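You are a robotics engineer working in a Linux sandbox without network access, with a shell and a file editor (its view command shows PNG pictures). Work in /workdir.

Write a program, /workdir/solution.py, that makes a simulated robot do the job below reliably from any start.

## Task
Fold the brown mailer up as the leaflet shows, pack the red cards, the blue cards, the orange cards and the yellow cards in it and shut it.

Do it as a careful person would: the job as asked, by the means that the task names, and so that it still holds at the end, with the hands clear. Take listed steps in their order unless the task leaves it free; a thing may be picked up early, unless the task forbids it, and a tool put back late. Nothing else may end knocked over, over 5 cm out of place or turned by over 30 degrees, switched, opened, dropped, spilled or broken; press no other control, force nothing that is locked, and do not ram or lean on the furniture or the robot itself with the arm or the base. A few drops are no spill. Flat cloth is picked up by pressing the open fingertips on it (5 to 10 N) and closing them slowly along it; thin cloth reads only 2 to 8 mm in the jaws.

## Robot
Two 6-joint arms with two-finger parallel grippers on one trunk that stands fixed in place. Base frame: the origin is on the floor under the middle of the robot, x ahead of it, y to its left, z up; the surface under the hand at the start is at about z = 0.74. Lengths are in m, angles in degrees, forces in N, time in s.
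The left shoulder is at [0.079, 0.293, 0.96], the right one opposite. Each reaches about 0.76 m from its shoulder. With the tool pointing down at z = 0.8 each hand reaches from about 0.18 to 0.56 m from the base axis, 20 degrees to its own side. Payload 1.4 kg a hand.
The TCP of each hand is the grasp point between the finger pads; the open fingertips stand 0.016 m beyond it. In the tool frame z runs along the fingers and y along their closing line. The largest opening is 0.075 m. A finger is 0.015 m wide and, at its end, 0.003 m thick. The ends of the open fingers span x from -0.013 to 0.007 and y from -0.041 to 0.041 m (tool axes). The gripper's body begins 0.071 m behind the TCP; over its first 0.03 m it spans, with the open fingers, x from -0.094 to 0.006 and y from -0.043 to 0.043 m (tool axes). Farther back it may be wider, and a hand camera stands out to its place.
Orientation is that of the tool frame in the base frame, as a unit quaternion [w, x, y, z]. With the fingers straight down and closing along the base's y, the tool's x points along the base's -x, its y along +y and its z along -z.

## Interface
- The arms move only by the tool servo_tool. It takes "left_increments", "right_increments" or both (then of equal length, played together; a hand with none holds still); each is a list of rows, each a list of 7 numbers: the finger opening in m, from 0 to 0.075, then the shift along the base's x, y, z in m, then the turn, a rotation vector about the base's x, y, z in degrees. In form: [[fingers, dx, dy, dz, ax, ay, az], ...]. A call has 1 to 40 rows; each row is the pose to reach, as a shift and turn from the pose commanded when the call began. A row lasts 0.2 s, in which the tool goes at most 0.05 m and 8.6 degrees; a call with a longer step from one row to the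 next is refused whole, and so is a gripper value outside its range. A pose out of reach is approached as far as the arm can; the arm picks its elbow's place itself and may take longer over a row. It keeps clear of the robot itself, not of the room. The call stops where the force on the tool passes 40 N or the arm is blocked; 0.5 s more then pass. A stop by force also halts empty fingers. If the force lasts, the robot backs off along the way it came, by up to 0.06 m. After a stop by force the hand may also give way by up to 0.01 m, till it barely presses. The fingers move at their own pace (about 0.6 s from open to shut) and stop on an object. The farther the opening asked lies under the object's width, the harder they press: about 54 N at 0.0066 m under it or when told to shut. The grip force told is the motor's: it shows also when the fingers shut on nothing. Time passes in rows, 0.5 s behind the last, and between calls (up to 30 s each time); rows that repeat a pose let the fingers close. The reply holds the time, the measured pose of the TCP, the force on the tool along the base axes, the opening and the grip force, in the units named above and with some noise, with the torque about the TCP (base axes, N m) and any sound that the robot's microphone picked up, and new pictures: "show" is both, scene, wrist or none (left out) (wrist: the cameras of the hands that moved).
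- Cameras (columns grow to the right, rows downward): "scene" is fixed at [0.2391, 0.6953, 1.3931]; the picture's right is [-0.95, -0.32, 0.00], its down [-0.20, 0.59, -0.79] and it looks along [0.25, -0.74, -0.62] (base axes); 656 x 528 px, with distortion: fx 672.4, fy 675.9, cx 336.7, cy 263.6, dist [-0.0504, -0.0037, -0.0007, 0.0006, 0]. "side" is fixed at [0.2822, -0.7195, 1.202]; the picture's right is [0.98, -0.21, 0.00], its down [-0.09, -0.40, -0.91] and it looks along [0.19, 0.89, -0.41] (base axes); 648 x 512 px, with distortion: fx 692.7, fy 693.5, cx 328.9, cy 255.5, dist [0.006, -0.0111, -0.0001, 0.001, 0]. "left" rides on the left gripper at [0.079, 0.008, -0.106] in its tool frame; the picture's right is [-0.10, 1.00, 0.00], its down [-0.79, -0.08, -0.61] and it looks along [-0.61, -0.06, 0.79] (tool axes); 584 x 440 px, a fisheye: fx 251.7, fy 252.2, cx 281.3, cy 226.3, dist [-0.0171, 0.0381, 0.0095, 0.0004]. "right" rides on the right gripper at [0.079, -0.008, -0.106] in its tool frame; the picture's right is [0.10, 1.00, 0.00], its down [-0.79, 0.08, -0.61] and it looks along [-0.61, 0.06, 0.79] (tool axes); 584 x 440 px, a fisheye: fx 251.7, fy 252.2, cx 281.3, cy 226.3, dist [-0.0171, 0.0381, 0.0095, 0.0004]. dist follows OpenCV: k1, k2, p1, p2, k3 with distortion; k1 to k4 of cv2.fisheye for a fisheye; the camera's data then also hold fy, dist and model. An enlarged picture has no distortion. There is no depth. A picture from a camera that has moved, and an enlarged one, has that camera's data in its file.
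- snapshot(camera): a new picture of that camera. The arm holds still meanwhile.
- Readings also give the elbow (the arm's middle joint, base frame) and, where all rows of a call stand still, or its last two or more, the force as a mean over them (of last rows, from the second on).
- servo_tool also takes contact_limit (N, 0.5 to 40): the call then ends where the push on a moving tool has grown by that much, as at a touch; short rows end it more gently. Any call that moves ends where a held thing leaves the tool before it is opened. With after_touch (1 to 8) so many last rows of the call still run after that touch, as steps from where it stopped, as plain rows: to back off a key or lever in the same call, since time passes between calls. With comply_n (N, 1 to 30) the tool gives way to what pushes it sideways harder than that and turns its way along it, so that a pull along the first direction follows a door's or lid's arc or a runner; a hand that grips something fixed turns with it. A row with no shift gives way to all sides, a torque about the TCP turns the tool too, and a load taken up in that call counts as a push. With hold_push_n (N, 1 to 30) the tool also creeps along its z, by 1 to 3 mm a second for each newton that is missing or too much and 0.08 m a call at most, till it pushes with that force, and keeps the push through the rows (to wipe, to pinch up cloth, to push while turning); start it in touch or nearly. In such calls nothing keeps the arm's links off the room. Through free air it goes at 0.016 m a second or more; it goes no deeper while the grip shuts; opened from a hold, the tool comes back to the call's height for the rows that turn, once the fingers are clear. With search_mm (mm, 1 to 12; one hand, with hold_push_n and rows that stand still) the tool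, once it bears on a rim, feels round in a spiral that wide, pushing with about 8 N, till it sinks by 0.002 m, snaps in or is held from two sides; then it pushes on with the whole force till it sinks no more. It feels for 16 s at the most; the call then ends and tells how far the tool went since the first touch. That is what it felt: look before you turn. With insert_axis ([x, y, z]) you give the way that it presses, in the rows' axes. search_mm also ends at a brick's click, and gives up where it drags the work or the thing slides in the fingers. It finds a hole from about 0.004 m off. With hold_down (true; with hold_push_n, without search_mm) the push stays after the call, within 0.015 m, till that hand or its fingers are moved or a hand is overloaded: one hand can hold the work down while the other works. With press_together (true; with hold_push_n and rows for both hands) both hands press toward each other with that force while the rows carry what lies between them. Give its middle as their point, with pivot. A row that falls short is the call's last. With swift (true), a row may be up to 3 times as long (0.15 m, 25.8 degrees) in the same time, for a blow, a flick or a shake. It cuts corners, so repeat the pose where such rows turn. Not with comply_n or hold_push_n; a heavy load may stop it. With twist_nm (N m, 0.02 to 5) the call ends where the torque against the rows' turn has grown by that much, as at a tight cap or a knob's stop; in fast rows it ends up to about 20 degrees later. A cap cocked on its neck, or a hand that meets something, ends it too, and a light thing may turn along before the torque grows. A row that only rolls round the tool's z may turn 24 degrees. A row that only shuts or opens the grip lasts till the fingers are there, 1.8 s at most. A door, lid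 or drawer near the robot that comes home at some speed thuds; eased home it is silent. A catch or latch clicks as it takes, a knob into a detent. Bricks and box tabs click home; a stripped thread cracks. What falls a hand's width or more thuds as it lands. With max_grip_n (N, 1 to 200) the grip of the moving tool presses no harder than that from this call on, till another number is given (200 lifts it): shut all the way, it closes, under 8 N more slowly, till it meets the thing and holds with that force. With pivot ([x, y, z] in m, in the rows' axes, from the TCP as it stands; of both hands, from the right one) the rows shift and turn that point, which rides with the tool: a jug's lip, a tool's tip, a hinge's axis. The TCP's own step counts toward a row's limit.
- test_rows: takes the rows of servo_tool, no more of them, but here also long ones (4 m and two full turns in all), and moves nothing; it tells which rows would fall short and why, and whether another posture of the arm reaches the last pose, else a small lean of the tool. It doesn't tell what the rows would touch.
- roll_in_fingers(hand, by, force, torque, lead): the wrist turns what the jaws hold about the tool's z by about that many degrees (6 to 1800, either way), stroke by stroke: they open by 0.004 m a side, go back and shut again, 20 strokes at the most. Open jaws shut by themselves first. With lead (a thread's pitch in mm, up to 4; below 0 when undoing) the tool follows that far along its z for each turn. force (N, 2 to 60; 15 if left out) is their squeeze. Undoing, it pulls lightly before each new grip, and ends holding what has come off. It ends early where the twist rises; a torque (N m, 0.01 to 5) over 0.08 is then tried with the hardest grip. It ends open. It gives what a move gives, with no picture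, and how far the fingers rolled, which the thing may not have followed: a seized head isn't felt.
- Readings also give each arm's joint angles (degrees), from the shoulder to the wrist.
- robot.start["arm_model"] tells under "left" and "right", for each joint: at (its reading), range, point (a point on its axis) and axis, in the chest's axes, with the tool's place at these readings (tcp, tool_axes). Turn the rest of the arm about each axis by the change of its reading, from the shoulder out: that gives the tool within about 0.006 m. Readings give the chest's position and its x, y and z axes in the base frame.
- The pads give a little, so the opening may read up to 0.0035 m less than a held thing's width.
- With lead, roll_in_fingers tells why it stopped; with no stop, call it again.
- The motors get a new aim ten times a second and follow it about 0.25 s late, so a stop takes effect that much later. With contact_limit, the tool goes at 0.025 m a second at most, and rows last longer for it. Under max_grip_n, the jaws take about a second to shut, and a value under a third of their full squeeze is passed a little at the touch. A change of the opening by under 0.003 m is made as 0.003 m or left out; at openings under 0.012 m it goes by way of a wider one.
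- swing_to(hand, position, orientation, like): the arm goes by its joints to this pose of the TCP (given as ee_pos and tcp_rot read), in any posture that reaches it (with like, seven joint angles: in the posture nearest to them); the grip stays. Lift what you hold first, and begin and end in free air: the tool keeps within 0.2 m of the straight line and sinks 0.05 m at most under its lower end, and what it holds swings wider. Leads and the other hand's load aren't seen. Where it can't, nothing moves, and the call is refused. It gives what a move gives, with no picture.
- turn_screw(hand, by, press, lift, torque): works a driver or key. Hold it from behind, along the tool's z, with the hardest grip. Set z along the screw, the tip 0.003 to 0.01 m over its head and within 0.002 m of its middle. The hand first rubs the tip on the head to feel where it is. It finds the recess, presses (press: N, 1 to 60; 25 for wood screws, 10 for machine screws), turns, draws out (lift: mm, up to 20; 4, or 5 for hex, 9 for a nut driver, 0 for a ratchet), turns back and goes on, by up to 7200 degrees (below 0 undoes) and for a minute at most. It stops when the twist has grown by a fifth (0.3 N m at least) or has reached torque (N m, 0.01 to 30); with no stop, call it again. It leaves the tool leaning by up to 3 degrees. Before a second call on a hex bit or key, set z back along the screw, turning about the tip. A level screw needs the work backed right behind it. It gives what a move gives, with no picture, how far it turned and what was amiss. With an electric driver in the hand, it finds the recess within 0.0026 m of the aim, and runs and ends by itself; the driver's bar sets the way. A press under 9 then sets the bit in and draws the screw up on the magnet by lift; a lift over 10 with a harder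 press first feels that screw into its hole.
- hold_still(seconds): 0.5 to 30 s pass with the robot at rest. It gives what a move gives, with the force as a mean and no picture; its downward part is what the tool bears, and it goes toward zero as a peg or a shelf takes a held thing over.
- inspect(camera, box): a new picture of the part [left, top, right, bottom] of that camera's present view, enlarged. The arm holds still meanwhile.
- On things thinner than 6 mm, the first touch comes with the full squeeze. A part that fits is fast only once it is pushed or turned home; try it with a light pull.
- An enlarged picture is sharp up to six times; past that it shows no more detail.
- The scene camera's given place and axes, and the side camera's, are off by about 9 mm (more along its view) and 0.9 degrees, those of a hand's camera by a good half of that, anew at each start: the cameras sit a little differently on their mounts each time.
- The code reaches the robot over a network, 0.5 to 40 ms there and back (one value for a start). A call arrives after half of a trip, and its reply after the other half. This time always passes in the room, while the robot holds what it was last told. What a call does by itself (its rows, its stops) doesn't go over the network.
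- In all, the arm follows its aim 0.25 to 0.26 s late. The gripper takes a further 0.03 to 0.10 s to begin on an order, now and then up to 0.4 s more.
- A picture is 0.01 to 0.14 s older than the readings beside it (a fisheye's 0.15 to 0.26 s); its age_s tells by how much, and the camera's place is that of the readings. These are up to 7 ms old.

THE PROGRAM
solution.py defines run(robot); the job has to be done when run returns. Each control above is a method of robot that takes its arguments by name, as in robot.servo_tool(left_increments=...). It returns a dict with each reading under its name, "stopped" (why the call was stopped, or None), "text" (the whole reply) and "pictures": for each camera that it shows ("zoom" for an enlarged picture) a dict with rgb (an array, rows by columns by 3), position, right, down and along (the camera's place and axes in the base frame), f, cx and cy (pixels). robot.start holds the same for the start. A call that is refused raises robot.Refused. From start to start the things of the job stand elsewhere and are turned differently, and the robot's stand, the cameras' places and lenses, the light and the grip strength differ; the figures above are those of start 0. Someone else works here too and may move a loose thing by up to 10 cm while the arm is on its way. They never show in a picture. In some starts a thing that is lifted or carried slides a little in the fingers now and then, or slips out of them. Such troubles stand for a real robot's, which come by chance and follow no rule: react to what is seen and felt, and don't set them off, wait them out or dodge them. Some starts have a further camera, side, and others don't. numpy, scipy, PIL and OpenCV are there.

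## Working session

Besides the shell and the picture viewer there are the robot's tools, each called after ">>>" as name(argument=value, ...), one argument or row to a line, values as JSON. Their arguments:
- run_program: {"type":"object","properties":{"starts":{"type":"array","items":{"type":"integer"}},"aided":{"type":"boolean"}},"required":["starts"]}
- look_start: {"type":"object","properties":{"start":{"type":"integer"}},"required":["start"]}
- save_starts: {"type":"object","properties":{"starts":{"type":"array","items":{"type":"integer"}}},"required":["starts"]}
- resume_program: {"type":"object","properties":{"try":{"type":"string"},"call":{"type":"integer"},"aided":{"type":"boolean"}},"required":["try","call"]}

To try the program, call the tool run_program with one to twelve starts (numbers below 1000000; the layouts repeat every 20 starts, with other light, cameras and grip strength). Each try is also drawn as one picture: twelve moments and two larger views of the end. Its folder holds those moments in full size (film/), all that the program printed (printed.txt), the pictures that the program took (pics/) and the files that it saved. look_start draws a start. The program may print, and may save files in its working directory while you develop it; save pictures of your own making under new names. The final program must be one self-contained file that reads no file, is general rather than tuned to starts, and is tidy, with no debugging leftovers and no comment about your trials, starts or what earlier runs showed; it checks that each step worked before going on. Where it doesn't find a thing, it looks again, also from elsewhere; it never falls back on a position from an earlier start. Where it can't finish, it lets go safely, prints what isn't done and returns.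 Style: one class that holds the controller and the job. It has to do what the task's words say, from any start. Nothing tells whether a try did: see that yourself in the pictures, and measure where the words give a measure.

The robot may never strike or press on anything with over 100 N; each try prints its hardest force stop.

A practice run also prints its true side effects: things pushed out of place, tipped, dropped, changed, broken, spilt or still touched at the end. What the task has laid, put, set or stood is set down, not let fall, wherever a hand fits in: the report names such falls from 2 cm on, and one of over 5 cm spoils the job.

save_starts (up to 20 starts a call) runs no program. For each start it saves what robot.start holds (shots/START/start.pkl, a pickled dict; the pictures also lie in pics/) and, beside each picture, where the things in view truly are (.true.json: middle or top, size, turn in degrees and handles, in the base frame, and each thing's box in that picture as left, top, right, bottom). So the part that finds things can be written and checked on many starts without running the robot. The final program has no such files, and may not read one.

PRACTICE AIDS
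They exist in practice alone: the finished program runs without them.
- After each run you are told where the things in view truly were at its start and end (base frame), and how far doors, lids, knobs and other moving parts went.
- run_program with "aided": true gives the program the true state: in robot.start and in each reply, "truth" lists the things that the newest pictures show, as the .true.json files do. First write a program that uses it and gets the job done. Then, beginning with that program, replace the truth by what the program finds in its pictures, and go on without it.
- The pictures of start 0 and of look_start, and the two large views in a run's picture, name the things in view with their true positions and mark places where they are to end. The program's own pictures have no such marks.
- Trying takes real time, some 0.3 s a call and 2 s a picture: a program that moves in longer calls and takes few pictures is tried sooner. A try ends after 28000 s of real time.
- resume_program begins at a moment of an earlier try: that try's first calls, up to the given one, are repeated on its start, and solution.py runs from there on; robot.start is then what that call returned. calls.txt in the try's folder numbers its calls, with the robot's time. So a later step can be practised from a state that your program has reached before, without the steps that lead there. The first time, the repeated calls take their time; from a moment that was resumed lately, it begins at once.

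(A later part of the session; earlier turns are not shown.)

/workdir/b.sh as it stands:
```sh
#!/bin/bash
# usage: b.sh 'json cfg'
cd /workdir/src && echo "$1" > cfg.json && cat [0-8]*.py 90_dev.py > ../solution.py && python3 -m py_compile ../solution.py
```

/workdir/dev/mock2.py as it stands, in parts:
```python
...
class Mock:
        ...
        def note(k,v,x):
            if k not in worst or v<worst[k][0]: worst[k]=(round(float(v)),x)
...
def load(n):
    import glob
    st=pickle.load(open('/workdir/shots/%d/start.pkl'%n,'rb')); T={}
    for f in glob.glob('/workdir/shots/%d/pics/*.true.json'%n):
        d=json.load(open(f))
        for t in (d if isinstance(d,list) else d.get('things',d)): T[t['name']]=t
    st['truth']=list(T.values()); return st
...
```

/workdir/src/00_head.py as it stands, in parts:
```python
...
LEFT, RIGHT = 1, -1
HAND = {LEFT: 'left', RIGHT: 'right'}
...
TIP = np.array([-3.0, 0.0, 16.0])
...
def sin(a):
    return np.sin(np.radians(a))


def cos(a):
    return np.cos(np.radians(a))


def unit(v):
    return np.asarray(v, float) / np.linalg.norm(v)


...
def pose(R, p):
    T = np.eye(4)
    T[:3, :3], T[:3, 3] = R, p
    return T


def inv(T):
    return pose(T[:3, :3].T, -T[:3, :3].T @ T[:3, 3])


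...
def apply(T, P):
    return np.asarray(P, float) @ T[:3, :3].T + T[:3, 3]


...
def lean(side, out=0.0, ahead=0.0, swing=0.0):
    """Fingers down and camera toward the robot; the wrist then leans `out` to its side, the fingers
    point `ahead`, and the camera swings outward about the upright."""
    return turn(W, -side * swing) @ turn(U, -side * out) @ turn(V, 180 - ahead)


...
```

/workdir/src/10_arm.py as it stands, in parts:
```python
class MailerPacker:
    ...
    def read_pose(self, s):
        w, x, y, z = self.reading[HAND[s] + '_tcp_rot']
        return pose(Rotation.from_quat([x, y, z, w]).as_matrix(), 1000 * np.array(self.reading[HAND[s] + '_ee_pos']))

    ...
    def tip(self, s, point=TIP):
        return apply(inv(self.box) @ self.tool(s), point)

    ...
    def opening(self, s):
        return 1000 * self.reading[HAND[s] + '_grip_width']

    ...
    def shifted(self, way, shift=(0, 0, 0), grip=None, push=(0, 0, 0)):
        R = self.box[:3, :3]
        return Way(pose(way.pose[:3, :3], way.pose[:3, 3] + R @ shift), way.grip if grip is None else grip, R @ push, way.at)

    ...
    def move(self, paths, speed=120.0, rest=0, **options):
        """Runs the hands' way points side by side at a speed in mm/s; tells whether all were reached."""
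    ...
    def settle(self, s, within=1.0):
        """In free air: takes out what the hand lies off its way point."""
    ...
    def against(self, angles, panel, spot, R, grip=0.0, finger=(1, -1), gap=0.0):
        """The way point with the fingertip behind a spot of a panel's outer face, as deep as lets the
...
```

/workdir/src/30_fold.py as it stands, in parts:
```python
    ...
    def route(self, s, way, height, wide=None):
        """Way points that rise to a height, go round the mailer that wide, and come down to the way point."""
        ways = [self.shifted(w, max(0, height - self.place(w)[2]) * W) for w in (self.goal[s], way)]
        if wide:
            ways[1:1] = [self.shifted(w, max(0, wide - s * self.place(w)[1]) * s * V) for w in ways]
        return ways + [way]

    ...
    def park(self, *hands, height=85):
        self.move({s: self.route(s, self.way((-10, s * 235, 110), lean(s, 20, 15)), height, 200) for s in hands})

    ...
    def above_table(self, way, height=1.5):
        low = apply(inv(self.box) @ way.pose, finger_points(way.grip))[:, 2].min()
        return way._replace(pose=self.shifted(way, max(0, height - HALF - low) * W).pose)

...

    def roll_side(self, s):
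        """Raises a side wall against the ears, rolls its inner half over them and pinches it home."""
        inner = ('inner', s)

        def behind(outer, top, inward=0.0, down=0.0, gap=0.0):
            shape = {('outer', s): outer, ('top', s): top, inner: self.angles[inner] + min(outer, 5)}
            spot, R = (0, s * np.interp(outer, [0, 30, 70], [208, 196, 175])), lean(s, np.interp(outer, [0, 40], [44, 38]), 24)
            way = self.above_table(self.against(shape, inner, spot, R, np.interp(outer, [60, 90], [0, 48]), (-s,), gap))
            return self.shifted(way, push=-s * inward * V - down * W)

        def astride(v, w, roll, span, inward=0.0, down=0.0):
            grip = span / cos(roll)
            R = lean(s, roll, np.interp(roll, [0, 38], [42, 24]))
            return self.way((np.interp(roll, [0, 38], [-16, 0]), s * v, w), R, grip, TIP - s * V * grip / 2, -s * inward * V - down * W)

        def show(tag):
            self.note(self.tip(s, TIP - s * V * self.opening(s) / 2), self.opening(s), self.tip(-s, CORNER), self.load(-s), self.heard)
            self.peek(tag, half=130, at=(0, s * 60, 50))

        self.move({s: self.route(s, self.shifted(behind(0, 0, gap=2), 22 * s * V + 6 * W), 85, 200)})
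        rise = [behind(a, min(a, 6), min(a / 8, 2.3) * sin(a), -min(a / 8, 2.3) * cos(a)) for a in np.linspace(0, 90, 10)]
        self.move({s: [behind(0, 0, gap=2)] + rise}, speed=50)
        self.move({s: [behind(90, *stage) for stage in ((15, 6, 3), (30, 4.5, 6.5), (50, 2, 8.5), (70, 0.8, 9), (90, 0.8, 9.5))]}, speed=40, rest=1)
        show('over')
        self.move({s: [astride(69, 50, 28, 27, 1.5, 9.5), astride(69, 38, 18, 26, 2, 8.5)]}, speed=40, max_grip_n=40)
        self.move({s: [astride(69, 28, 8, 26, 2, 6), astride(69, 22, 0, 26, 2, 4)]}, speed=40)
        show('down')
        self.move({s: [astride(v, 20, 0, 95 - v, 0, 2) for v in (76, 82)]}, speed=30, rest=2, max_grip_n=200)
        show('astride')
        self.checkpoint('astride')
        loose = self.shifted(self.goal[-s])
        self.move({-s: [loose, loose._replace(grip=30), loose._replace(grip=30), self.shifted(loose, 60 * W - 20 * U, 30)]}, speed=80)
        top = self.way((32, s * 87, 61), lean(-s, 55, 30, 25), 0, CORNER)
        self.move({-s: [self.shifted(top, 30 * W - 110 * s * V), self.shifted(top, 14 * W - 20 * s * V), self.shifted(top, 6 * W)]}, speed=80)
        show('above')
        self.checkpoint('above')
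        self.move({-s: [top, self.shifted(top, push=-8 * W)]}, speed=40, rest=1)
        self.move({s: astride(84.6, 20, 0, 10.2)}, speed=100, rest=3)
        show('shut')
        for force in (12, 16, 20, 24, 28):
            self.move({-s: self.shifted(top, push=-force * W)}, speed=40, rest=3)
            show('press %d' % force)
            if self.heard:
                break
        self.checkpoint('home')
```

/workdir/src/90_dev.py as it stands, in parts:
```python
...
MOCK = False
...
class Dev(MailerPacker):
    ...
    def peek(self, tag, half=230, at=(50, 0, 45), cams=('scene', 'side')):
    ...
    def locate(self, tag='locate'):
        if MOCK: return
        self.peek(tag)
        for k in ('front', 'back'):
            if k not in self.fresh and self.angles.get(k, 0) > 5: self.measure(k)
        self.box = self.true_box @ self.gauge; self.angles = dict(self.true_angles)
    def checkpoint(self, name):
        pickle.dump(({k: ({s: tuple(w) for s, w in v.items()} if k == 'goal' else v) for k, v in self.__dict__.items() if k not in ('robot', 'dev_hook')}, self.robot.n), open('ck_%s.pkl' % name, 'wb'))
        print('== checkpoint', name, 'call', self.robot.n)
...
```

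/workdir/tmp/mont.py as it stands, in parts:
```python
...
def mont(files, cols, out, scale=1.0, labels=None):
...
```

```bash
cd /workdir && python3 - <<'EOF'
s=open('src/30_fold.py').read()
i=s.index("    def roll_side")
new='''    def roll_side(self, s):
        """The near hand raises a side wall against the ears and bends its inner half over them. The
        other hand pinches it flat, and the near hand presses the tabs into their slots."""
        inner = ('inner', s)

        def behind(outer, top, inward=0.0, down=0.0, gap=0.0):
            shape = {('outer', s): outer, ('top', s): top, inner: self.angles[inner] + min(outer, 5)}
            spot = np.interp(outer, [30, 90], [0, 24]), s * np.interp(outer, [0, 30, 70], [208, 196, 175])
            R = lean(s, np.interp(outer, [20, 80], [44, 59]), np.interp(outer, [20, 80], [24, 8]))
            way = self.above_table(self.against(shape, inner, spot, R, np.interp(outer, [60, 90], [0, 48]), (-s,), gap))
            return self.shifted(way, push=-s * inward * V - down * W)

        def on_top(down):
            return self.way((24, s * 76, 55), lean(s, 59, 8), 42, TIP - s * V * 21, -down * W)._replace(at=TIP - s * V * 21 - 12 * W)

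        def astride(v, w, down=0.0, gap=0.0):
            grip = 94.8 - v + gap
            return self.way((-18, s * v, w), lean(s, 0, 34), grip, TIP - s * V * grip / 2, -down * W)

        def show(tag):
            self.note(self.tip(s, TIP - s * V * self.opening(s) / 2), self.load(s), self.tip(-s, TIP - s * V * self.opening(-s) / 2), self.opening(-s), self.heard)
            self.peek(tag, half=130, at=(0, s * 60, 50))

        self.move({s: self.route(s, self.shifted(behind(0, 0, gap=2), 22 * s * V + 6 * W), 85, 200)})
        rise = [behind(a, min(a, 6), min(a / 8, 2.3) * sin(a), -min(a / 8, 2.3) * cos(a)) for a in np.linspace(0, 90, 10)]
        self.move({s: [behind(0, 0, gap=2)] + rise}, speed=50)
        self.move({s: [behind(90, *stage) for stage in ((15, 6, 3), (30, 4.5, 6.5), (50, 2, 8.5), (70, 0.8, 9))] + [on_top(9)]}, speed=40, rest=1)
        show('over')
        self.checkpoint('over')
        loose = self.shifted(self.goal[-s])
        self.move({-s: [loose, loose, self.shifted(loose, 15 * W), self.shifted(loose, 75 * W - 10 * s * V), astride(20, 85, gap=-30), astride(62, 76, gap=10)]}, speed=80)
        self.settle(-s)
        show('above')
        self.move({-s: [astride(62, 50, 1, 8), astride(63, 38, 5, 3), astride(65, 24, 4, 1)]}, speed=40)
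        show('down')
        self.move({-s: [astride(v, 20, 1) for v in (74, 82)]}, speed=30, rest=2)
        show('astride')
        self.checkpoint('astride')
        self.move({-s: astride(84.6, 20)}, speed=100, rest=3)
        for force in (12, 16, 20, 24, 28):
            self.move({s: on_top(force)}, speed=40, rest=3)
            show('press %d' % force)
            if self.heard:
                break
        self.checkpoint('home')
'''
open('src/30_fold.py','w').write(s[:i]+new)
EOF
./b.sh '{"resume":["048_start14","right"],"before":["exec(open(\"/workdir/tmp/before.txt\").read())","j.hold_base(LEFT)"],"steps":["j.roll_side(RIGHT)"]}' && python3 dev/mock2.py 14
```

```text
dry run done: 18 calls 40 s
```

>>> resume_program(
  try="048_start14",
  call=205,
  aided=true,
)

```text
start 14: the program ran to its end; ended at 738 s after 29 calls; force stops 0; side effects: mailer right side is still touched; mailer right roll is still touched; mailer right inner is still touched; mailer does not stay where it was left; picture: runs/060_start14/film.png
truly, at the start (base frame, m): brown mailer middle [0.387, -0.012, 0.741], turned -91.0 degrees; red cards middle [0.493, 0.213, 0.749], turned 0.0 degrees; brown mailer inside top [0.391, -0.012, 0.743], turned -91.0 degrees; blue cards middle [0.595, -0.2, 0.749], turned 2.0 degrees; orange cards middle [0.585, 0.191, 0.749], turned 10.0 degrees; yellow cards middle [0.673, -0.243, 0.749], turned -17.0 degrees; pink ticket roll middle [0.288, -0.433, 0.755], turned -65.0 degrees; pink ticket roll middle [0.36, -0.432, 0.755], turned -15.0 degrees; pink ticket roll middle [0.422, -0.388, 0.755], turned 10.0 degrees; pink ticket roll middle [0.284, -0.36, 0.755], turned -90.0 degrees; pink ticket roll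 middle [0.356, -0.358, 0.755], turned -40.0 degrees; peg stand middle [0.547, -0.39, 0.767], turned -90.0 degrees; brown mailer right inner wall middle [0.384, -0.198, 0.741], turned to 0.0 degrees (shut 90.0, open 0.0); brown mailer left inner wall middle [0.391, 0.175, 0.741], turned to 0.0 degrees (shut 90.0, open 0.0); brown mailer right wall top middle [0.385, -0.167, 0.741], turned to 0.0 degrees (shut 90.0, open 0.0); brown mailer left wall top middle [0.39, 0.143, 0.741], turned to 0.0 degrees (shut 90.0, open 0.0)
truly, at the end (base frame, m): brown mailer middle [0.395, 0.006, 0.743], turned -90.0 degrees; red cards middle [0.493, 0.213, 0.749], turned 0.0 degrees; brown mailer inside top [0.399, 0.006, 0.745], turned -90.0 degrees; blue cards middle [0.595, -0.2, 0.749], turned 2.0 degrees; orange cards middle [0.585, 0.191, 0.749], turned 10.0 degrees; yellow cards middle [0.673, -0.243, 0.749], turned -17.0 degrees; brown mailer right front ear middle [0.358, -0.085, 0.771], turned to 89.6 degrees (shut 90.0, open 0.0); brown mailer right outer wall middle [0.394, -0.088, 0.771], turned to 89.6 degrees (shut 90.0, open 0.0); brown mailer right inner wall middle [0.394, -0.082, 0.772], turned to 97.9 degrees (shut 90.0, open 0.0); brown mailer right back ear middle [0.431, -0.085, 0.771], turned to 89.6 degrees (shut 90.0, open 0.0); brown mailer right wall top middle [0.394, -0.086, 0.8], turned to 82.5 degrees (shut 90.0, open 0.0); brown mailer front wall middle [0.33, 0.006, 0.772], turned to 87.2 degrees (shut 90.0, open 0.0); brown mailer back wall middle [0.461, 0.005, 0.773], turned to 86.9 degrees (shut 90.0, open 0.0); brown mailer right lid wing middle [0.52, -0.074, 0.834], turned to 103.3 degrees (shut 90.0, open 0.0); brown mailer lid middle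 [0.523, 0.003, 0.815], turned to -74.2 degrees (shut 90.0, open 0.0); brown mailer left front ear middle [0.359, 0.096, 0.774], turned to 88.4 degrees (shut 90.0, open 0.0)
truly, parts that move: brown mailer right inner wall turns from 90 (shut) to 0 (open) degrees: 0 at the start, 0 to 118.2 on the way, 97.9 at the end; brown mailer left inner wall turns from 90 (shut) to 0 (open) degrees: 0 at the start, 0 to 8.3 on the way, 8.3 at the end; brown mailer right wall top turns from 90 (shut) to 0 (open) degrees: 0 at the start, 0 to 82.5 on the way, 82.5 at the end; brown mailer left wall top turns from 90 (shut) to 0 (open) degrees: 0 at the start, 0 to 0.5 on the way, 0.5 at the end; brown mailer left front ear turns from 90 (shut) to 0 (open) degrees: 88.4 at the start, 88.4 to 88.4 on the way, 88.4 at the end; brown mailer front wall turns from 90 (shut) to 0 (open) degrees: 86.9 at the start, 86.8 to 87.2 on the way, 87.2 at the end; brown mailer left back ear turns from 90 (shut) to 0 (open) degrees: 84.5 at the start, 84.5 to 84.5 on the way, 84.5 at the end; brown mailer right front ear turns from 90 (shut) to 0 (open) degrees: 89.6 at the start, 89.5 to 89.9 on the way, 89.6 at the end
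[ 22.7 -75.9  50.3] [-0.1 -1.1 -8.3] [-17.4  30.8   1.4] 0.0 []
#210 t718 over: back 80 beL 84 beR 89 feL 88 feR 90 front 87 iR 62 oR 87 tR 60 off [ 0. -0.  0.] -0.1 tilt 0
== checkpoint over call 210
[ 22.5 -76.   50. ] [-0.1 -1.1 -8.2] [-17.7 -62.9  76. ] 42.0 []
#214 t724 above: back 80 beR 89 feL 88 feR 90 front 87 iR 62 lid -74 oR 87 tR 62 wR 103 off [ 0.  -0.1  0. ] -0.1 tilt 0
[ 22.5 -75.1  49.5] [-0.3 -1.8 -7.8] [-17.8 -66.9  30.7] 30.8 []
#217 t727 down: back 80 beR 89 feL 88 feR 90 front 87 iR 93 lid -74 oR 88 tR 57 wR 103 off [ 0.  -0.8  0. ] -0.1 tilt 0
[ 22.5 -74.7  49. ] [-0.4 -2.1 -7.5] [-16.4 -81.7  30.7] 15.0 []
#220 t729 astride: back 82 beR 90 feL 88 feR 90 front 87 iR 113 lid -74 oR 90 tR 56 wR 103 off [ 0. -1.  0.] -0.1 tilt 1
== checkpoint astride call 220
NOTE 221 ['stopped in row 4 (left hand): the held thing left the tool; the commanded pose is now the measured one']
[ 23.2 -76.   48.9] [ -0.2  -1.3 -11.1] [-15.2 -86.1  27. ] 10.1 []
#225 t733 press 12: back 83 beR 90 feL 88 feR 90 front 87 iR 115 lid -74 oR 90 tR 64 wR 103 off [0.2 0.6 0. ] 0.3 tilt 1
[ 22.7 -76.   47.2] [ -0.2  -1.7 -14.9] [-15.3 -86.5  27. ] 10.1 []
#228 t735 press 16: back 83 beR 90 feL 88 feR 90 front 87 iR 111 lid -74 oR 90 tR 69 wR 103 off [0.2 0.  0. ] 0.3 tilt 1
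[ 20.3 -76.9  44.3] [  0.1  -1.6 -18.7] [-15.3 -86.7  26.9] 10.3 []
#231 t736 press 20: back 84 beR 90 feL 88 feR 90 front 87 iR 102 lid -74 oR 90 tR 78 wR 103 off [-0.   0.1  0. ] -0.0 tilt 2
NOTE 232 ['heard: click, click']
[ 19.5 -76.6  42.2] [  0.   -2.2 -22.3] [-15.4 -86.8  26.8] 10.1 ['heard: click, click']
#234 t738 press 24: back 87 beR 90 feL 88 feR 90 front 87 iR 98 lid -74 oR 90 tR 82 wR 103 off [-0. -0.  0.] -0.0 tilt 1
== checkpoint home call 234
```

```bash
cd /workdir && python3 - <<'EOF'
s=open('src/30_fold.py').read()
i=s.index("        for force in (12, 16, 20, 24, 28):")
new='''        for force in (16, 22, 25, 28):
            self.move({s: on_top(force)}, speed=40, rest=3)
            show('press %d' % force)
            if self.heard:
                break
        self.checkpoint('home')
        self.release_side(s)

    def release_side(self, s):
        loose = self.shifted(self.goal[s])
        self.move({s: [loose, loose, self.shifted(loose, 14 * W), self.shifted(loose, 30 * W + 60 * s * V)]}, speed=80)
        self.move({-s: self.goal[-s]._replace(grip=26)}, speed=200, rest=2)
        self.move({-s: [self.shifted(self.goal[-s], 65 * W - 10 * U), self.shifted(self.goal[-s], 70 * W - 10 * U - 120 * s * V)]}, speed=80)
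        self.angles.update({('outer', s): 90, ('top', s): 90, ('inner', s): 90})
        self.heard = []
        self.park(LEFT, RIGHT)
        self.peek('side')
'''
open('src/30_fold.py','w').write(s[:i]+new)
EOF
./b.sh '{"resume":["060_start14","home"],"before":["exec(open(\"/workdir/tmp/before.txt\").read())","j.hold_base(LEFT)","j.release_side=lambda s:0","j.roll_side(RIGHT)","del j.release_side"],"steps":["j.release_side(RIGHT)","j.locate()","@side1","j.hold_base(RIGHT)","j.roll_side(LEFT)","j.locate()","@side2"]}' && python3 dev/mock2.py 14
```

```text
Traceback (most recent call last):
  File "/workdir/dev/mock2.py", line 107, in <module>
    with contextlib.redirect_stdout(io.StringIO()) as o: G['run'](m)
                                                         ~~~~~~~~^^^
  File "solution.py", line 727, in run
    else: exec(step, env)
          ~~~~^^^^^^^^^^^
  File "<string>", line 1, in <module>
  File "solution.py", line 605, in roll_side
    self.checkpoint('over')
    ~~~~~~~~~~~~~~~^^^^^^^^
  File "solution.py", line 708, in checkpoint
    pickle.dump(({k: ({s: tuple(w) for s, w in v.items()} if k == 'goal' else v) for k, v in self.__dict__.items() if k not in ('robot', 'dev_hook')}, self.robot.n), open('ck_%s.pkl' % name, 'wb'))
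    ~~~~~~~~~~~^^^^^^^^^^^^^^^^^^^^^^^^^^^^^^^^^^^^^^^^^^^^^^^^^^^^^^^^^^^^^^^^^^^^^^^^^^^^^^^^^^^^^^^^^^^^^^^^^^^^^^^^^^^^^^^^^^^^^^^^^^^^^^^^^^^^^^^^^^^^^^^^^^^^^^^^^^^^^^^^^^^^^^^^^^^^^^^^^^^^^^
_pickle.PicklingError: Can't pickle <function <lambda> at 0x7faf17b83d80>: import of module 'sol' failed
```

```bash
cd /workdir && sed -i "s/    def checkpoint(self, name):/    def checkpoint(self, name):\n        if MOCK: return/" src/90_dev.py && ./b.sh "$(cat src/cfg.json)" && python3 dev/mock2.py 14
```

```text
dry run done: 41 calls 96 s!! 14 call 18 ['release_side:626'] {'arms': (17, ('5/10', (7, 9)))}
!! 14 call 38 ['roll_side:622', 'release_side:626'] {'arms': (16, ('5/10', (10, 6)))}
```

```bash
cd /workdir && sed -i 's/self.shifted(loose, 14 \* W), self.shifted(loose, 30 \* W + 60 \* s \* V)\]/self.shifted(loose, 9 * W + 8 * s * V), self.shifted(loose, 25 * W + 70 * s * V)]/' src/30_fold.py && ./b.sh "$(cat src/cfg.json)" && python3 dev/mock2.py 14
```

```text
dry run done: 41 calls 96 s
```

>>> resume_program(
  try="060_start14",
  call=234,
  aided=true,
)

```text
start 14: the program ran to its end; ended at 800 s after 57 calls; force stops 0; side effects: none; picture: runs/061_start14/film.png
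truly, at the start (base frame, m): brown mailer middle [0.387, -0.012, 0.741], turned -91.0 degrees; red cards middle [0.493, 0.213, 0.749], turned 0.0 degrees; brown mailer inside top [0.391, -0.012, 0.743], turned -91.0 degrees; blue cards middle [0.595, -0.2, 0.749], turned 2.0 degrees; orange cards middle [0.585, 0.191, 0.749], turned 10.0 degrees; yellow cards middle [0.673, -0.243, 0.749], turned -17.0 degrees; pink ticket roll middle [0.288, -0.433, 0.755], turned -65.0 degrees; pink ticket roll middle [0.36, -0.432, 0.755], turned -15.0 degrees; pink ticket roll middle [0.422, -0.388, 0.755], turned 10.0 degrees; pink ticket roll middle [0.284, -0.36, 0.755], turned -90.0 degrees; pink ticket roll middle [0.356, -0.358, 0.755], turned -40.0 degrees; peg stand middle [0.547, -0.39, 0.767], turned -90.0 degrees; brown mailer right inner wall middle [0.384, -0.198, 0.741], turned to 0.0 degrees (shut 90.0, open 0.0); brown mailer left inner wall middle [0.391, 0.175, 0.741], turned to 0.0 degrees (shut 90.0, open 0.0); brown mailer right wall top middle [0.385, -0.167, 0.741], turned to 0.0 degrees (shut 90.0, open 0.0); brown mailer left wall top middle [0.39, 0.143, 0.741], turned to 0.0 degrees (shut 90.0, open 0.0)
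truly, at the end (base frame, m): brown mailer middle [0.399, 0.001, 0.741], turned -90.0 degrees; red cards middle [0.493, 0.213, 0.749], turned 0.0 degrees; brown mailer inside top [0.403, 0.001, 0.743], turned -90.0 degrees; blue cards middle [0.595, -0.2, 0.749], turned 2.0 degrees; orange cards middle [0.585, 0.191, 0.749], turned 10.0 degrees; yellow cards middle [0.673, -0.243, 0.749], turned -17.0 degrees; brown mailer right wall top middle [0.4, -0.089, 0.8], turned to 81.5 degrees (shut 90.0, open 0.0); brown mailer left wall top middle [0.398, 0.091, 0.801], turned to 69.5 degrees (shut 90.0, open 0.0); pink ticket roll middle [0.356, -0.358, 0.755], turned -40.0 degrees; brown mailer right outer wall middle [0.4, -0.092, 0.771], turned to 89.6 degrees (shut 90.0, open 0.0); brown mailer left outer wall middle [0.398, 0.095, 0.771], turned to 89.8 degrees (shut 90.0, open 0.0); brown mailer right front ear middle [0.363, -0.089, 0.77], turned to 89.5 degrees (shut 90.0, open 0.0); brown mailer right inner wall middle [0.4, -0.085, 0.772], turned to 97.7 degrees (shut 90.0, open 0.0); brown mailer left front ear middle [0.362, 0.091, 0.77], turned to 89.6 degrees (shut 90.0, open 0.0); brown mailer left inner wall middle [0.398, 0.087, 0.773], turned to 109.0 degrees (shut 90.0, open 0.0); brown mailer left back ear middle [0.435, 0.092, 0.77], turned to 89.6 degrees (shut 90.0, open 0.0)
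truly, parts that move: brown mailer right inner wall turns from 90 (shut) to 0 (open) degrees: 0 at the start, 0 to 118.2 on the way, 97.7 at the end; brown mailer left inner wall turns from 90 (shut) to 0 (open) degrees: 0 at the start, 0 to 109.1 on the way, 109 at the end; brown mailer right wall top turns from 90 (shut) to 0 (open) degrees: 0 at the start, 0 to 82.7 on the way, 81.5 at the end; brown mailer left wall top turns from 90 (shut) to 0 (open) degrees: 0 at the start, 0 to 98.3 on the way, 69.5 at the end; brown mailer left front ear turns from 90 (shut) to 0 (open) degrees: 88.4 at the start, 88.3 to 89.6 on the way, 89.6 at the end; brown mailer front wall turns from 90 (shut) to 0 (open) degrees: 86.9 at the start, 86.8 to 87.9 on the way, 87.9 at the end; brown mailer left back ear turns from 90 (shut) to 0 (open) degrees: 84.5 at the start, 84.4 to 90 on the way, 89.6 at the end; brown mailer right front ear turns from 90 (shut) to 0 (open) degrees: 89.6 at the start, 89.5 to 89.9 on the way, 89.5 at the end
#240 t749 side: beL 84 feL 88 feR 90 iL 8 iR 98 oR 90 tR 82 off [ 1.5 -2.9  0. ] -0.5 tilt 0
#242 t749 locate: beL 84 feL 88 feR 90 iL 8 iR 98 oR 90 tR 82 off [ 1.5 -2.9  0. ] -0.5 tilt 0
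    (front unseen)     (back unseen) == checkpoint side1 call 246
[22.7 75.  43.6] [-0.7  3.  -5.9] [-20.1 -35.8   1.2] 0.0 []
#253 t766 over: beL 89 feL 89 feR 90 front 88 iL 24 iR 98 oL 88 oR 90 tL 98 tR 82 off [-0.1  0.1  0. ] -0.0 tilt 0
== checkpoint over call 253
[22.6 75.2 43.9] [-0.6  2.9 -6. ] [-20.3  61.9  73.8] 42.0 []
#259 t774 above: back 88 beL 89 feL 89 front 88 iL 24 lid -74 oL 88 tL 98 tR 82 wL 89 off [ 0.4 -0.1  0. ] 0.1 tilt 0
[22.7 75.1 43.4] [-0.7  3.  -5.8] [-20.1  67.6  25.1] 29.3 []
#262 t777 down: back 88 beL 90 feL 90 front 88 iL 56 iR 98 lid -74 oL 89 tL 98 wL 89 off [ 1.3 -0.1  0. ] 0.5 tilt 0
[22.4 74.6 45.2] [-0.6  2.9 -6.3] [-19.5  77.9  26.3] 17.2 []
#265 t779 astride: back 88 beL 90 feL 90 front 88 iL 87 iR 98 lid -74 oL 89 tL 81 wL 89 off [ 2.5 -1.   0. ] 1.5 tilt 0
== checkpoint astride call 265
NOTE 266 ['stopped in row 4 (right hand): the held thing left the tool; the commanded pose is now the measured one']
[22.4 75.5 45.7] [ -0.2   2.3 -14.4] [-18.2  82.   23.9] 10.6 []
#270 t783 press 16: back 88 beL 90 feL 90 front 88 iL 109 iR 98 lid -75 oL 90 tL 70 wL 89 off [ 2.6 -4.   0. ] 1.5 tilt 1
[20.  76.  42.8] [  0.2   2.2 -20.3] [-18.2  82.   23.9] 10.6 []
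#273 t785 press 22: back 88 beL 90 feL 90 front 88 iL 109 iR 98 lid -75 oL 90 tL 70 wL 89 off [ 2.6 -3.8  0. ] 1.5 tilt 1
[19.7 76.  42.2] [  0.3   2.4 -23.5] [-18.2  82.2  23.7] 10.6 []
#276 t786 press 25: back 88 beL 90 feL 90 front 88 iL 109 iR 98 lid -75 oL 90 tL 70 wL 89 off [ 2.6 -3.8  0. ] 1.5 tilt 1
[18.9 76.  41.1] [  0.4   2.5 -26.4] [-18.2  82.2  23.7] 10.6 []
#279 t788 press 28: back 88 beL 90 feL 90 front 88 iL 109 iR 98 lid -75 oL 90 tL 70 wL 89 off [ 2.7 -3.7  0. ] 1.7 tilt 0
== checkpoint home call 279
#285 t799 side: beL 90 feL 90 feR 90 iL 109 iR 98 oL 90 oR 90 tL 70 tR 82 off [ 2.6 -1.6  0. ] 1.5 tilt 0
#287 t799 locate: beL 90 feL 90 feR 90 iL 109 iR 98 oL 90 oR 90 tL 70 tR 82 off [ 2.6 -1.6  0. ] 1.5 tilt 0
    (front unseen)     (back unseen) == checkpoint side2 call 291
```

```bash
cd /workdir && cat > src/x1.txt <<'EOF'
self=j
def look(s,at,R,dist,name,half=60):
    C=j.first['pictures'][HAND[s]]; T0=MailerPacker(type('R',(),{'start':j.first})).read_pose(s)
    M=inv(T0)@pose(np.stack([C['right'],C['down'],C['along']],1),1000*np.array(C['position']))
    p=M[:3,3]+dist*unit(M[:3,2]+0.35*M[:3,1]*-1)
    j.move({s:j.route(s,j.way(np.array(at,float),R,75,p),100)},rest=2)
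    out=j.robot.snapshot(camera=HAND[s])
    if not MOCK:
        P=out['pictures'][HAND[s]]; cv2.imwrite(name+'.jpg',P['rgb'][...,::-1])
        X=apply(inv(pose(np.stack([P['right'],P['down'],P['along']],1),1000*np.array(P['position'])))@j.box,at); th=np.arctan2(np.hypot(*X[:2]),X[2]); u=unit(X[:2])*th*P['f']+[P['cx'],P['cy']]
        out=j.robot.inspect(camera=HAND[s],box=[int(u[0]-half),int(u[1]-half*.75),int(u[0]+half),int(u[1]+half*.75)]); cv2.imwrite(name+'z.jpg',out['pictures']['zoom']['rgb'][...,::-1])
look(RIGHT,(0,85,0),lean(RIGHT,0,0,85),235,'tabsL',75)
j.park(RIGHT)
look(LEFT,(0,-85,0),lean(LEFT,0,0,85),235,'tabsR',75)
j.park(LEFT)
EOF
./b.sh '{"resume":["061_start14","side2"],"before":["exec(open(\"/workdir/tmp/before.txt\").read())"],"steps":["exec(open(\"/workdir/src/x1.txt\").read())"]}' && python3 dev/mock2.py 14
```

```text
dry run done: 7 calls 25 s!! 14 call 2 [] {'ik right': (4, ('17/18', 'j4'))}
!! 14 call 4 ['park:354'] {'ik right': (3, ('1/29', 'j4'))}
!! 14 call 5 [] {'ik left': (1, ('14/18', 'j4'))}
!! 14 call 7 ['park:354'] {'ik left': (-2, ('1/29', 'j4'))}
```

```bash
cd /workdir && sed -i 's/lean(RIGHT,0,0,85),235/lean(RIGHT,0,14,80),215/; s/lean(LEFT,0,0,85),235/lean(LEFT,0,14,80),215/' src/x1.txt && python3 dev/mock2.py 14
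```

```text
dry run done: 7 calls 24 s
```

>>> resume_program(
  try="061_start14",
  call=291,
  aided=true,
)

```text
start 14: the program ran to its end; ended at 820 s after 8 calls; force stops 0; side effects: none; picture: runs/062_start14/film.png
truly, at the start (base frame, m): brown mailer middle [0.387, -0.012, 0.741], turned -91.0 degrees; red cards middle [0.493, 0.213, 0.749], turned 0.0 degrees; brown mailer inside top [0.391, -0.012, 0.743], turned -91.0 degrees; blue cards middle [0.595, -0.2, 0.749], turned 2.0 degrees; orange cards middle [0.585, 0.191, 0.749], turned 10.0 degrees; yellow cards middle [0.673, -0.243, 0.749], turned -17.0 degrees; pink ticket roll middle [0.288, -0.433, 0.755], turned -65.0 degrees; pink ticket roll middle [0.36, -0.432, 0.755], turned -15.0 degrees; pink ticket roll middle [0.422, -0.388, 0.755], turned 10.0 degrees; pink ticket roll middle [0.284, -0.36, 0.755], turned -90.0 degrees; pink ticket roll middle [0.356, -0.358, 0.755], turned -40.0 degrees; peg stand middle [0.547, -0.39, 0.767], turned -90.0 degrees; brown mailer right inner wall middle [0.384, -0.198, 0.741], turned to 0.0 degrees (shut 90.0, open 0.0); brown mailer left inner wall middle [0.391, 0.175, 0.741], turned to 0.0 degrees (shut 90.0, open 0.0); brown mailer right wall top middle [0.385, -0.167, 0.741], turned to 0.0 degrees (shut 90.0, open 0.0); brown mailer left wall top middle [0.39, 0.143, 0.741], turned to 0.0 degrees (shut 90.0, open 0.0)
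truly, at the end (base frame, m): brown mailer middle [0.399, 0.001, 0.741], turned -90.0 degrees; red cards middle [0.493, 0.213, 0.749], turned 0.0 degrees; brown mailer inside top [0.403, 0.001, 0.743], turned -90.0 degrees; blue cards middle [0.595, -0.2, 0.749], turned 2.0 degrees; orange cards middle [0.585, 0.191, 0.749], turned 10.0 degrees; yellow cards middle [0.673, -0.243, 0.749], turned -17.0 degrees; brown mailer left wall top middle [0.398, 0.091, 0.801], turned to 69.5 degrees (shut 90.0, open 0.0); brown mailer right wall top middle [0.4, -0.089, 0.8], turned to 81.5 degrees (shut 90.0, open 0.0); pink ticket roll middle [0.356, -0.358, 0.755], turned -40.0 degrees; brown mailer left outer wall middle [0.398, 0.095, 0.771], turned to 89.8 degrees (shut 90.0, open 0.0); brown mailer right outer wall middle [0.4, -0.092, 0.771], turned to 89.6 degrees (shut 90.0, open 0.0); brown mailer left front ear middle [0.362, 0.091, 0.77], turned to 89.6 degrees (shut 90.0, open 0.0); brown mailer left inner wall middle [0.398, 0.087, 0.773], turned to 109.0 degrees (shut 90.0, open 0.0); brown mailer right front ear middle [0.363, -0.089, 0.77], turned to 89.5 degrees (shut 90.0, open 0.0); brown mailer right inner wall middle [0.4, -0.085, 0.772], turned to 97.7 degrees (shut 90.0, open 0.0); brown mailer left back ear middle [0.435, 0.092, 0.77], turned to 89.6 degrees (shut 90.0, open 0.0)
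truly, parts that move: brown mailer right inner wall turns from 90 (shut) to 0 (open) degrees: 0 at the start, 0 to 97.9 on the way, 97.7 at the end; brown mailer left inner wall turns from 90 (shut) to 0 (open) degrees: 0 at the start, 0 to 109.1 on the way, 109 at the end; brown mailer right wall top turns from 90 (shut) to 0 (open) degrees: 0 at the start, 0 to 82.7 on the way, 81.5 at the end; brown mailer left wall top turns from 90 (shut) to 0 (open) degrees: 0 at the start, 0 to 98.3 on the way, 69.5 at the end; brown mailer right front ear turns from 90 (shut) to 0 (open) degrees: 89.6 at the start, 89.5 to 89.6 on the way, 89.5 at the end; brown mailer right outer wall turns from 90 (shut) to 0 (open) degrees: 89.6 at the start, 89.6 to 89.6 on the way, 89.6 at the end; brown mailer right back ear turns from 90 (shut) to 0 (open) degrees: 89.6 at the start, 89.5 to 89.6 on the way, 89.5 at the end; brown mailer front wall turns from 90 (shut) to 0 (open) degrees: 87.2 at the start, 87.2 to 87.9 on the way, 87.9 at the end
```

```bash
cd /workdir && python3 -c "
import sys; sys.path.insert(0,'tmp'); from mont import mont
r='runs/062_start14/'; mont([r+'tabsL.jpg',r+'tabsLz.jpg',r+'tabsR.jpg',r+'tabsRz.jpg'],2,'tmp/m1.png',1.0,[1,2,3,4])"
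```

```text
(no output)
```

View /workdir/tmp/m1.png

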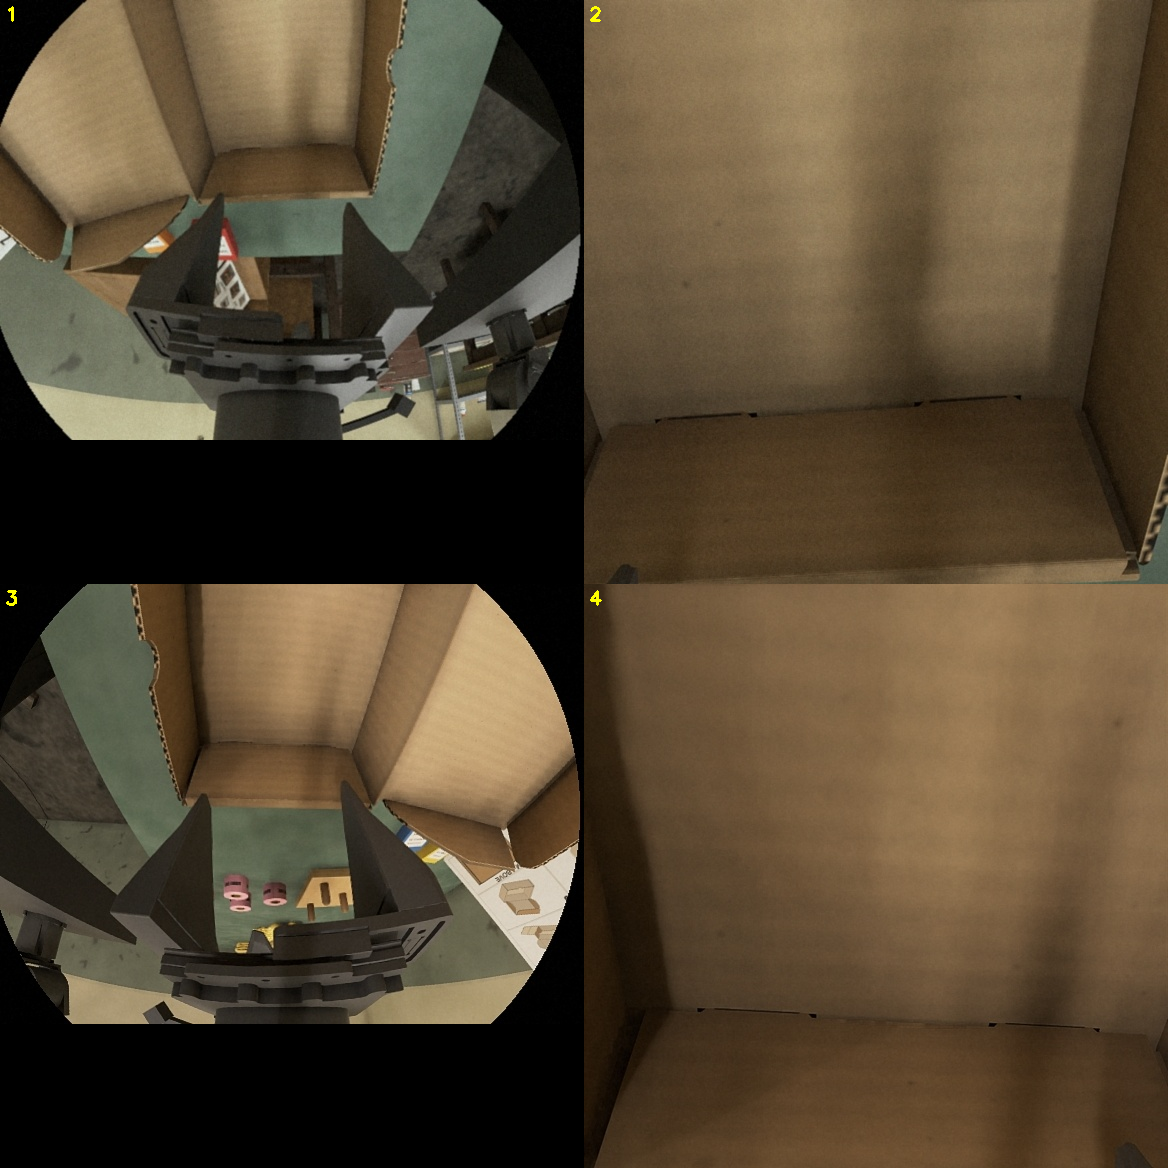

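```bash
cd /workdir && cat > src/x1.txt <<'EOF'
self=j; s=LEFT
def on_top(down):
    return self.way((24, s * 76, 55), lean(s, 59, 8), 42, TIP - s * V * 21, -down * W)._replace(at=TIP - s * V * 21 - 12 * W)
def astride(v, w, down=0.0, gap=0.0):
    grip = 94.8 - v + gap
    return self.way((-18, s * v, w), lean(s, 0, 34), grip, TIP - s * V * grip / 2, -down * W)
def show(tag):
    self.note(self.tip(s, TIP - s * V * self.opening(s) / 2), self.load(s), self.opening(-s), self.reading['right_finger_force'], self.heard)
    self.peek(tag, half=130, at=(0, s * 60, 50),cams=('side',))
self.move({-s: astride(85.8, 20)._replace(grip=0)}, speed=100, rest=5, max_grip_n=40)
show('hard')
self.move({-s: self.goal[-s]}, speed=100, rest=3, max_grip_n=4)
show('soft')
for force in (12,16,20,24,28):
    self.move({s: on_top(force)}, speed=40, rest=3)
    show('press %d' % force)
    if self.heard: break
if not self.heard:
    self.move({-s: self.goal[-s]._replace(grip=13)}, speed=100, rest=3, max_grip_n=40); show('open')
self.checkpoint('home')
self.move({-s: self.goal[-s]}, speed=100, max_grip_n=200)
self.release_side(s)
j.locate()
j.checkpoint('side2')
EOF
./b.sh '{"resume":["061_start14","astride"],"steps":["exec(open(\"/workdir/src/x1.txt\").read())"]}'
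```

```text
(no output)
```

>>> resume_program(
  try="061_start14",
  call=265,
  aided=true,
)

```text
start 14: the program ran to its end; ended at 804 s after 25 calls; force stops 0; side effects: mailer left side is still touched; mailer left inner is still touched; picture: runs/063_start14/film.png
truly, at the start (base frame, m): brown mailer middle [0.387, -0.012, 0.741], turned -91.0 degrees; red cards middle [0.493, 0.213, 0.749], turned 0.0 degrees; brown mailer inside top [0.391, -0.012, 0.743], turned -91.0 degrees; blue cards middle [0.595, -0.2, 0.749], turned 2.0 degrees; orange cards middle [0.585, 0.191, 0.749], turned 10.0 degrees; yellow cards middle [0.673, -0.243, 0.749], turned -17.0 degrees; pink ticket roll middle [0.288, -0.433, 0.755], turned -65.0 degrees; pink ticket roll middle [0.36, -0.432, 0.755], turned -15.0 degrees; pink ticket roll middle [0.422, -0.388, 0.755], turned 10.0 degrees; pink ticket roll middle [0.284, -0.36, 0.755], turned -90.0 degrees; pink ticket roll middle [0.356, -0.358, 0.755], turned -40.0 degrees; peg stand middle [0.547, -0.39, 0.767], turned -90.0 degrees; brown mailer right inner wall middle [0.384, -0.198, 0.741], turned to 0.0 degrees (shut 90.0, open 0.0); brown mailer left inner wall middle [0.391, 0.175, 0.741], turned to 0.0 degrees (shut 90.0, open 0.0); brown mailer right wall top middle [0.385, -0.167, 0.741], turned to 0.0 degrees (shut 90.0, open 0.0); brown mailer left wall top middle [0.39, 0.143, 0.741], turned to 0.0 degrees (shut 90.0, open 0.0)
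truly, at the end (base frame, m): brown mailer middle [0.391, -0.297, 0.8], turned -92.0 degrees; red cards middle [0.493, 0.213, 0.749], turned 0.0 degrees; brown mailer inside top [0.395, -0.297, 0.8], turned -92.0 degrees; blue cards middle [0.595, -0.2, 0.749], turned 2.0 degrees; orange cards middle [0.585, 0.191, 0.749], turned 10.0 degrees; yellow cards middle [0.673, -0.243, 0.749], turned -17.0 degrees; brown mailer left front ear middle [0.372, -0.228, 0.872], turned to 90.0 degrees (shut 90.0, open 0.0); brown mailer left inner wall middle [0.407, -0.232, 0.857], turned to 97.9 degrees (shut 90.0, open 0.0); brown mailer left outer wall middle [0.406, -0.22, 0.859], turned to 90.4 degrees (shut 90.0, open 0.0); brown mailer left wall top middle [0.418, -0.234, 0.883], turned to 72.9 degrees (shut 90.0, open 0.0); brown mailer left back ear middle [0.439, -0.219, 0.844], turned to 90.0 degrees (shut 90.0, open 0.0); brown mailer front wall middle [0.343, -0.314, 0.849], turned to 88.0 degrees (shut 90.0, open 0.0); brown mailer back wall middle [0.462, -0.299, 0.8], turned to 88.9 degrees (shut 90.0, open 0.0); brown mailer left lid wing middle [0.543, -0.24, 0.866], turned to 89.3 degrees (shut 90.0, open 0.0); brown mailer right inner wall middle [0.4, -0.388, 0.794], turned to 97.7 degrees (shut 90.0, open 0.0); brown mailer right front ear middle [0.366, -0.395, 0.805], turned to 89.5 degrees (shut 90.0, open 0.0)
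truly, parts that move: brown mailer right inner wall turns from 90 (shut) to 0 (open) degrees: 0 at the start, 0 to 97.9 on the way, 97.7 at the end; brown mailer left inner wall turns from 90 (shut) to 0 (open) degrees: 0 at the start, 0 to 99.1 on the way, 97.9 at the end; brown mailer right wall top turns from 90 (shut) to 0 (open) degrees: 0 at the start, 0 to 82.7 on the way, 81.6 at the end; brown mailer left wall top turns from 90 (shut) to 0 (open) degrees: 0 at the start, 0 to 98.3 on the way, 72.9 at the end; brown mailer right front ear turns from 90 (shut) to 0 (open) degrees: 89.6 at the start, 89.5 to 89.6 on the way, 89.5 at the end; brown mailer right outer wall turns from 90 (shut) to 0 (open) degrees: 89.6 at the start, 89.6 to 89.6 on the way, 89.6 at the end; brown mailer right back ear turns from 90 (shut) to 0 (open) degrees: 89.6 at the start, 89.5 to 89.6 on the way, 89.5 at the end; brown mailer front wall turns from 90 (shut) to 0 (open) degrees: 87.2 at the start, 87.2 to 88 on the way, 88 at the end
[22.6 74.7 45.8] [-0.5  2.8 -6.5] 15.2 39.4 []
#267 t781 hard: back 88 beL 90 feL 90 front 88 iL 94 iR 98 lid -74 oL 89 tL 76 wL 89 off [ 2.5 -1.2  0. ] 1.5 tilt 0
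[22.6 74.8 45.8] [-0.5  2.7 -6.6] 15.4 7.3 []
#269 t782 soft: back 88 beL 90 feL 90 front 88 iL 94 iR 98 lid -74 oL 89 tL 76 wL 89 off [ 2.5 -1.2  0. ] 1.5 tilt 0
[22.2 75.  44.9] [-0.4  2.8 -9.6] 15.4 6.6 []
#271 t784 press 12: back 88 beL 90 feL 90 front 88 iL 94 iR 98 lid -74 oL 89 tL 76 wL 89 off [ 2.5 -1.   0. ] 1.5 tilt 0
[21.7 75.4 43.5] [ -0.3   2.8 -13.7] 15.4 7.1 []
#273 t785 press 16: back 88 beL 90 feL 90 front 88 iL 94 iR 98 lid -74 oL 89 tL 76 wL 89 off [ 2.5 -1.   0. ] 1.5 tilt 0
[21.3 75.1 42.2] [ -0.2   3.2 -17.6] 15.4 7.2 []
#275 t787 press 20: back 88 beL 90 feL 90 front 88 iL 94 iR 98 lid -74 oL 89 tL 76 wL 89 off [ 2.5 -1.   0. ] 1.5 tilt 0
[18.8 75.7 40.2] [  0.1   3.  -21.6] 15.4 7.4 []
#277 t788 press 24: back 88 beL 90 feL 90 front 88 iL 94 iR 98 lid -74 oL 89 tL 76 wL 89 off [ 2.5 -1.   0. ] 1.5 tilt 0
[18.2 75.7 39. ] [  0.2   3.2 -25.6] 15.4 7.1 []
#279 t789 press 28: back 88 beL 90 feL 90 front 88 iL 94 iR 98 lid -74 oL 89 tL 76 wL 89 off [ 2.5 -1.   0. ] 1.5 tilt 0
[18.2 75.7 39. ] [  0.2   3.2 -25.6] 15.2 18.1 []
#281 t791 open: back 88 beL 90 feL 90 front 88 iL 95 iR 98 lid -74 oL 89 tL 76 wL 89 off [ 2.5 -1.   0. ] 1.5 tilt 0
== checkpoint home call 281
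#288 t803 side: back 89 beL 90 feL 90 feR 90 front 88 iL 98 iR 98 oL 90 tL 73 wL 89 off [   3.6 -305.6    0. ] -1.6 tilt 32
#290 t803 locate: back 89 beL 90 feL 90 feR 90 front 88 iL 98 iR 98 oL 90 tL 73 wL 89 off [   3.6 -305.6    0. ] -1.6 tilt 32
== checkpoint side2 call 290
```

```bash
cd /workdir && python3 - <<'EOF'
s=open('src/30_fold.py').read()
i=s.index("        self.move({s: self.route(s, self.shifted(behind(0, 0, gap=2)")
k=s.index("    def release_side")
new='''        if not getattr(self, 'skip', 0):
            self.move({s: self.route(s, self.shifted(behind(0, 0, gap=2), 22 * s * V + 6 * W), 85, 200)})
            rise = [behind(a, min(a, 6), min(a / 8, 2.3) * sin(a), -min(a / 8, 2.3) * cos(a)) for a in np.linspace(0, 90, 10)]
            self.move({s: [behind(0, 0, gap=2)] + rise}, speed=50)
            self.move({s: [behind(90, *stage) for stage in ((15, 6, 3), (30, 4.5, 6.5), (50, 2, 8.5), (70, 0.8, 9))] + [on_top(9)]}, speed=40, rest=1)
            show('over')
            self.checkpoint('over')
        self.skip = 0
        loose = self.shifted(self.goal[-s])
        self.move({-s: [loose, loose, self.shifted(loose, 15 * W), self.shifted(loose, 75 * W - 10 * s * V), astride(20, 85, gap=-30), astride(62, 76, gap=10)]}, speed=80)
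        self.settle(-s)
        self.move({-s: [astride(62, 50, 1, 8), astride(63, 38, 5, 3), astride(65, 24, 4, 1), astride(68, 9, 3, 1)],
                   s: [on_top(9), on_top(9), on_top(4), on_top(1)]}, speed=40)
        show('down')
        self.move({-s: [astride(76, 8, 1), astride(85.8, 8)._replace(grip=0)]}, speed=30, rest=4)
        show('pinched')
        self.checkpoint('astride')
        self.move({-s: self.goal[-s]}, rest=2, max_grip_n=4)
        for force in (12, 18, 22, 25, 28):
            self.move({s: on_top(force)}, speed=40, rest=3)
            show('press %d' % force)
            if self.heard:
                break
        else:
            self.move({-s: self.goal[-s]._replace(grip=12)}, rest=4)
            show('eased')
        self.checkpoint('home')
        self.release_side(s)

'''
s=s[:i]+new+s[k:]
s=s.replace("self.way((-18, s * v, w), lean(s, 0, 34)","self.way((-15, s * v, w), lean(s, 0, 33)").replace("self.goal[-s]._replace(grip=26)}, speed=200, rest=2)","self.goal[-s]._replace(grip=30)}, speed=200, rest=2, max_grip_n=200)")
open('src/30_fold.py','w').write(s)
EOF
./b.sh '{"resume":["061_start14","over"],"before":["exec(open(\"/workdir/tmp/before.txt\").read())","j.hold_base(RIGHT)"],"steps":["j.skip=not MOCK","j.roll_side(LEFT)","j.locate()","@side2"]}' && python3 dev/mock2.py 14
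```

```text
dry run done: 23 calls 54 s!! 14 call 11 ['roll_side:611'] {'arms': (16, ('11/12', (10, 6)))}
!! 14 call 12 ['roll_side:614'] {'arms': (13, ('0/8', (10, 6, 'held')))}
!! 14 call 13 ['roll_side:617'] {'card right': (-1, ('2/3', (('front ear', 1), (-5, 2, 16)))), 'arms': (14, ('0/3', (10, 6, 'held')))}
!! 14 call 14 ['roll_side:619'] {'arms': (21, ('1/6', (11, 11)))}
!! 14 call 19 ['roll_side:624'] {'card right': (2, ('4/5', (('front ear', 1), (-22, 6, 1)))), 'arms': (14, ('0/5', (10, 6, 'held')))}
!! 14 call 20 ['roll_side:627', 'release_side:631'] {'arms': (11, ('5/11', (10, 6)))}
```

```bash
cd /workdir && sed -i 's/self.way((24, s \* 76, 55), lean(s, 59, 8), 42, TIP - s \* V \* 21, -down \* W)._replace(at=TIP - s \* V \* 21 - 12 \* W)/self.way((32, s * 78, 56), lean(s, 61, 9), 42, TIP - s * V * 21, -down * W)._replace(at=TIP - s * V * 21 - 12 * W)/; s/np.interp(outer, \[30, 90\], \[0, 24\])/np.interp(outer, [30, 90], [0, 30])/; s/self.way((-15, s \* v, w), lean(s, 0, 33)/self.way((-16, s * v, w), lean(s, 0, 34)/' src/30_fold.py && ./b.sh "$(cat src/cfg.json)" && python3 dev/mock2.py 14
```

```text
dry run done: 23 calls 54 s!! 14 call 13 ['roll_side:617'] {'card right': (-1, ('2/3', (('front ear', 1), (-5, 2, 16))))}
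!! 14 call 19 ['roll_side:624'] {'card right': (2, ('4/5', (('front ear', 1), (-27, 6, -5))))}
!! 14 call 20 ['roll_side:627', 'release_side:631'] {'arms': (21, ('5/11', (10, 6)))}
```

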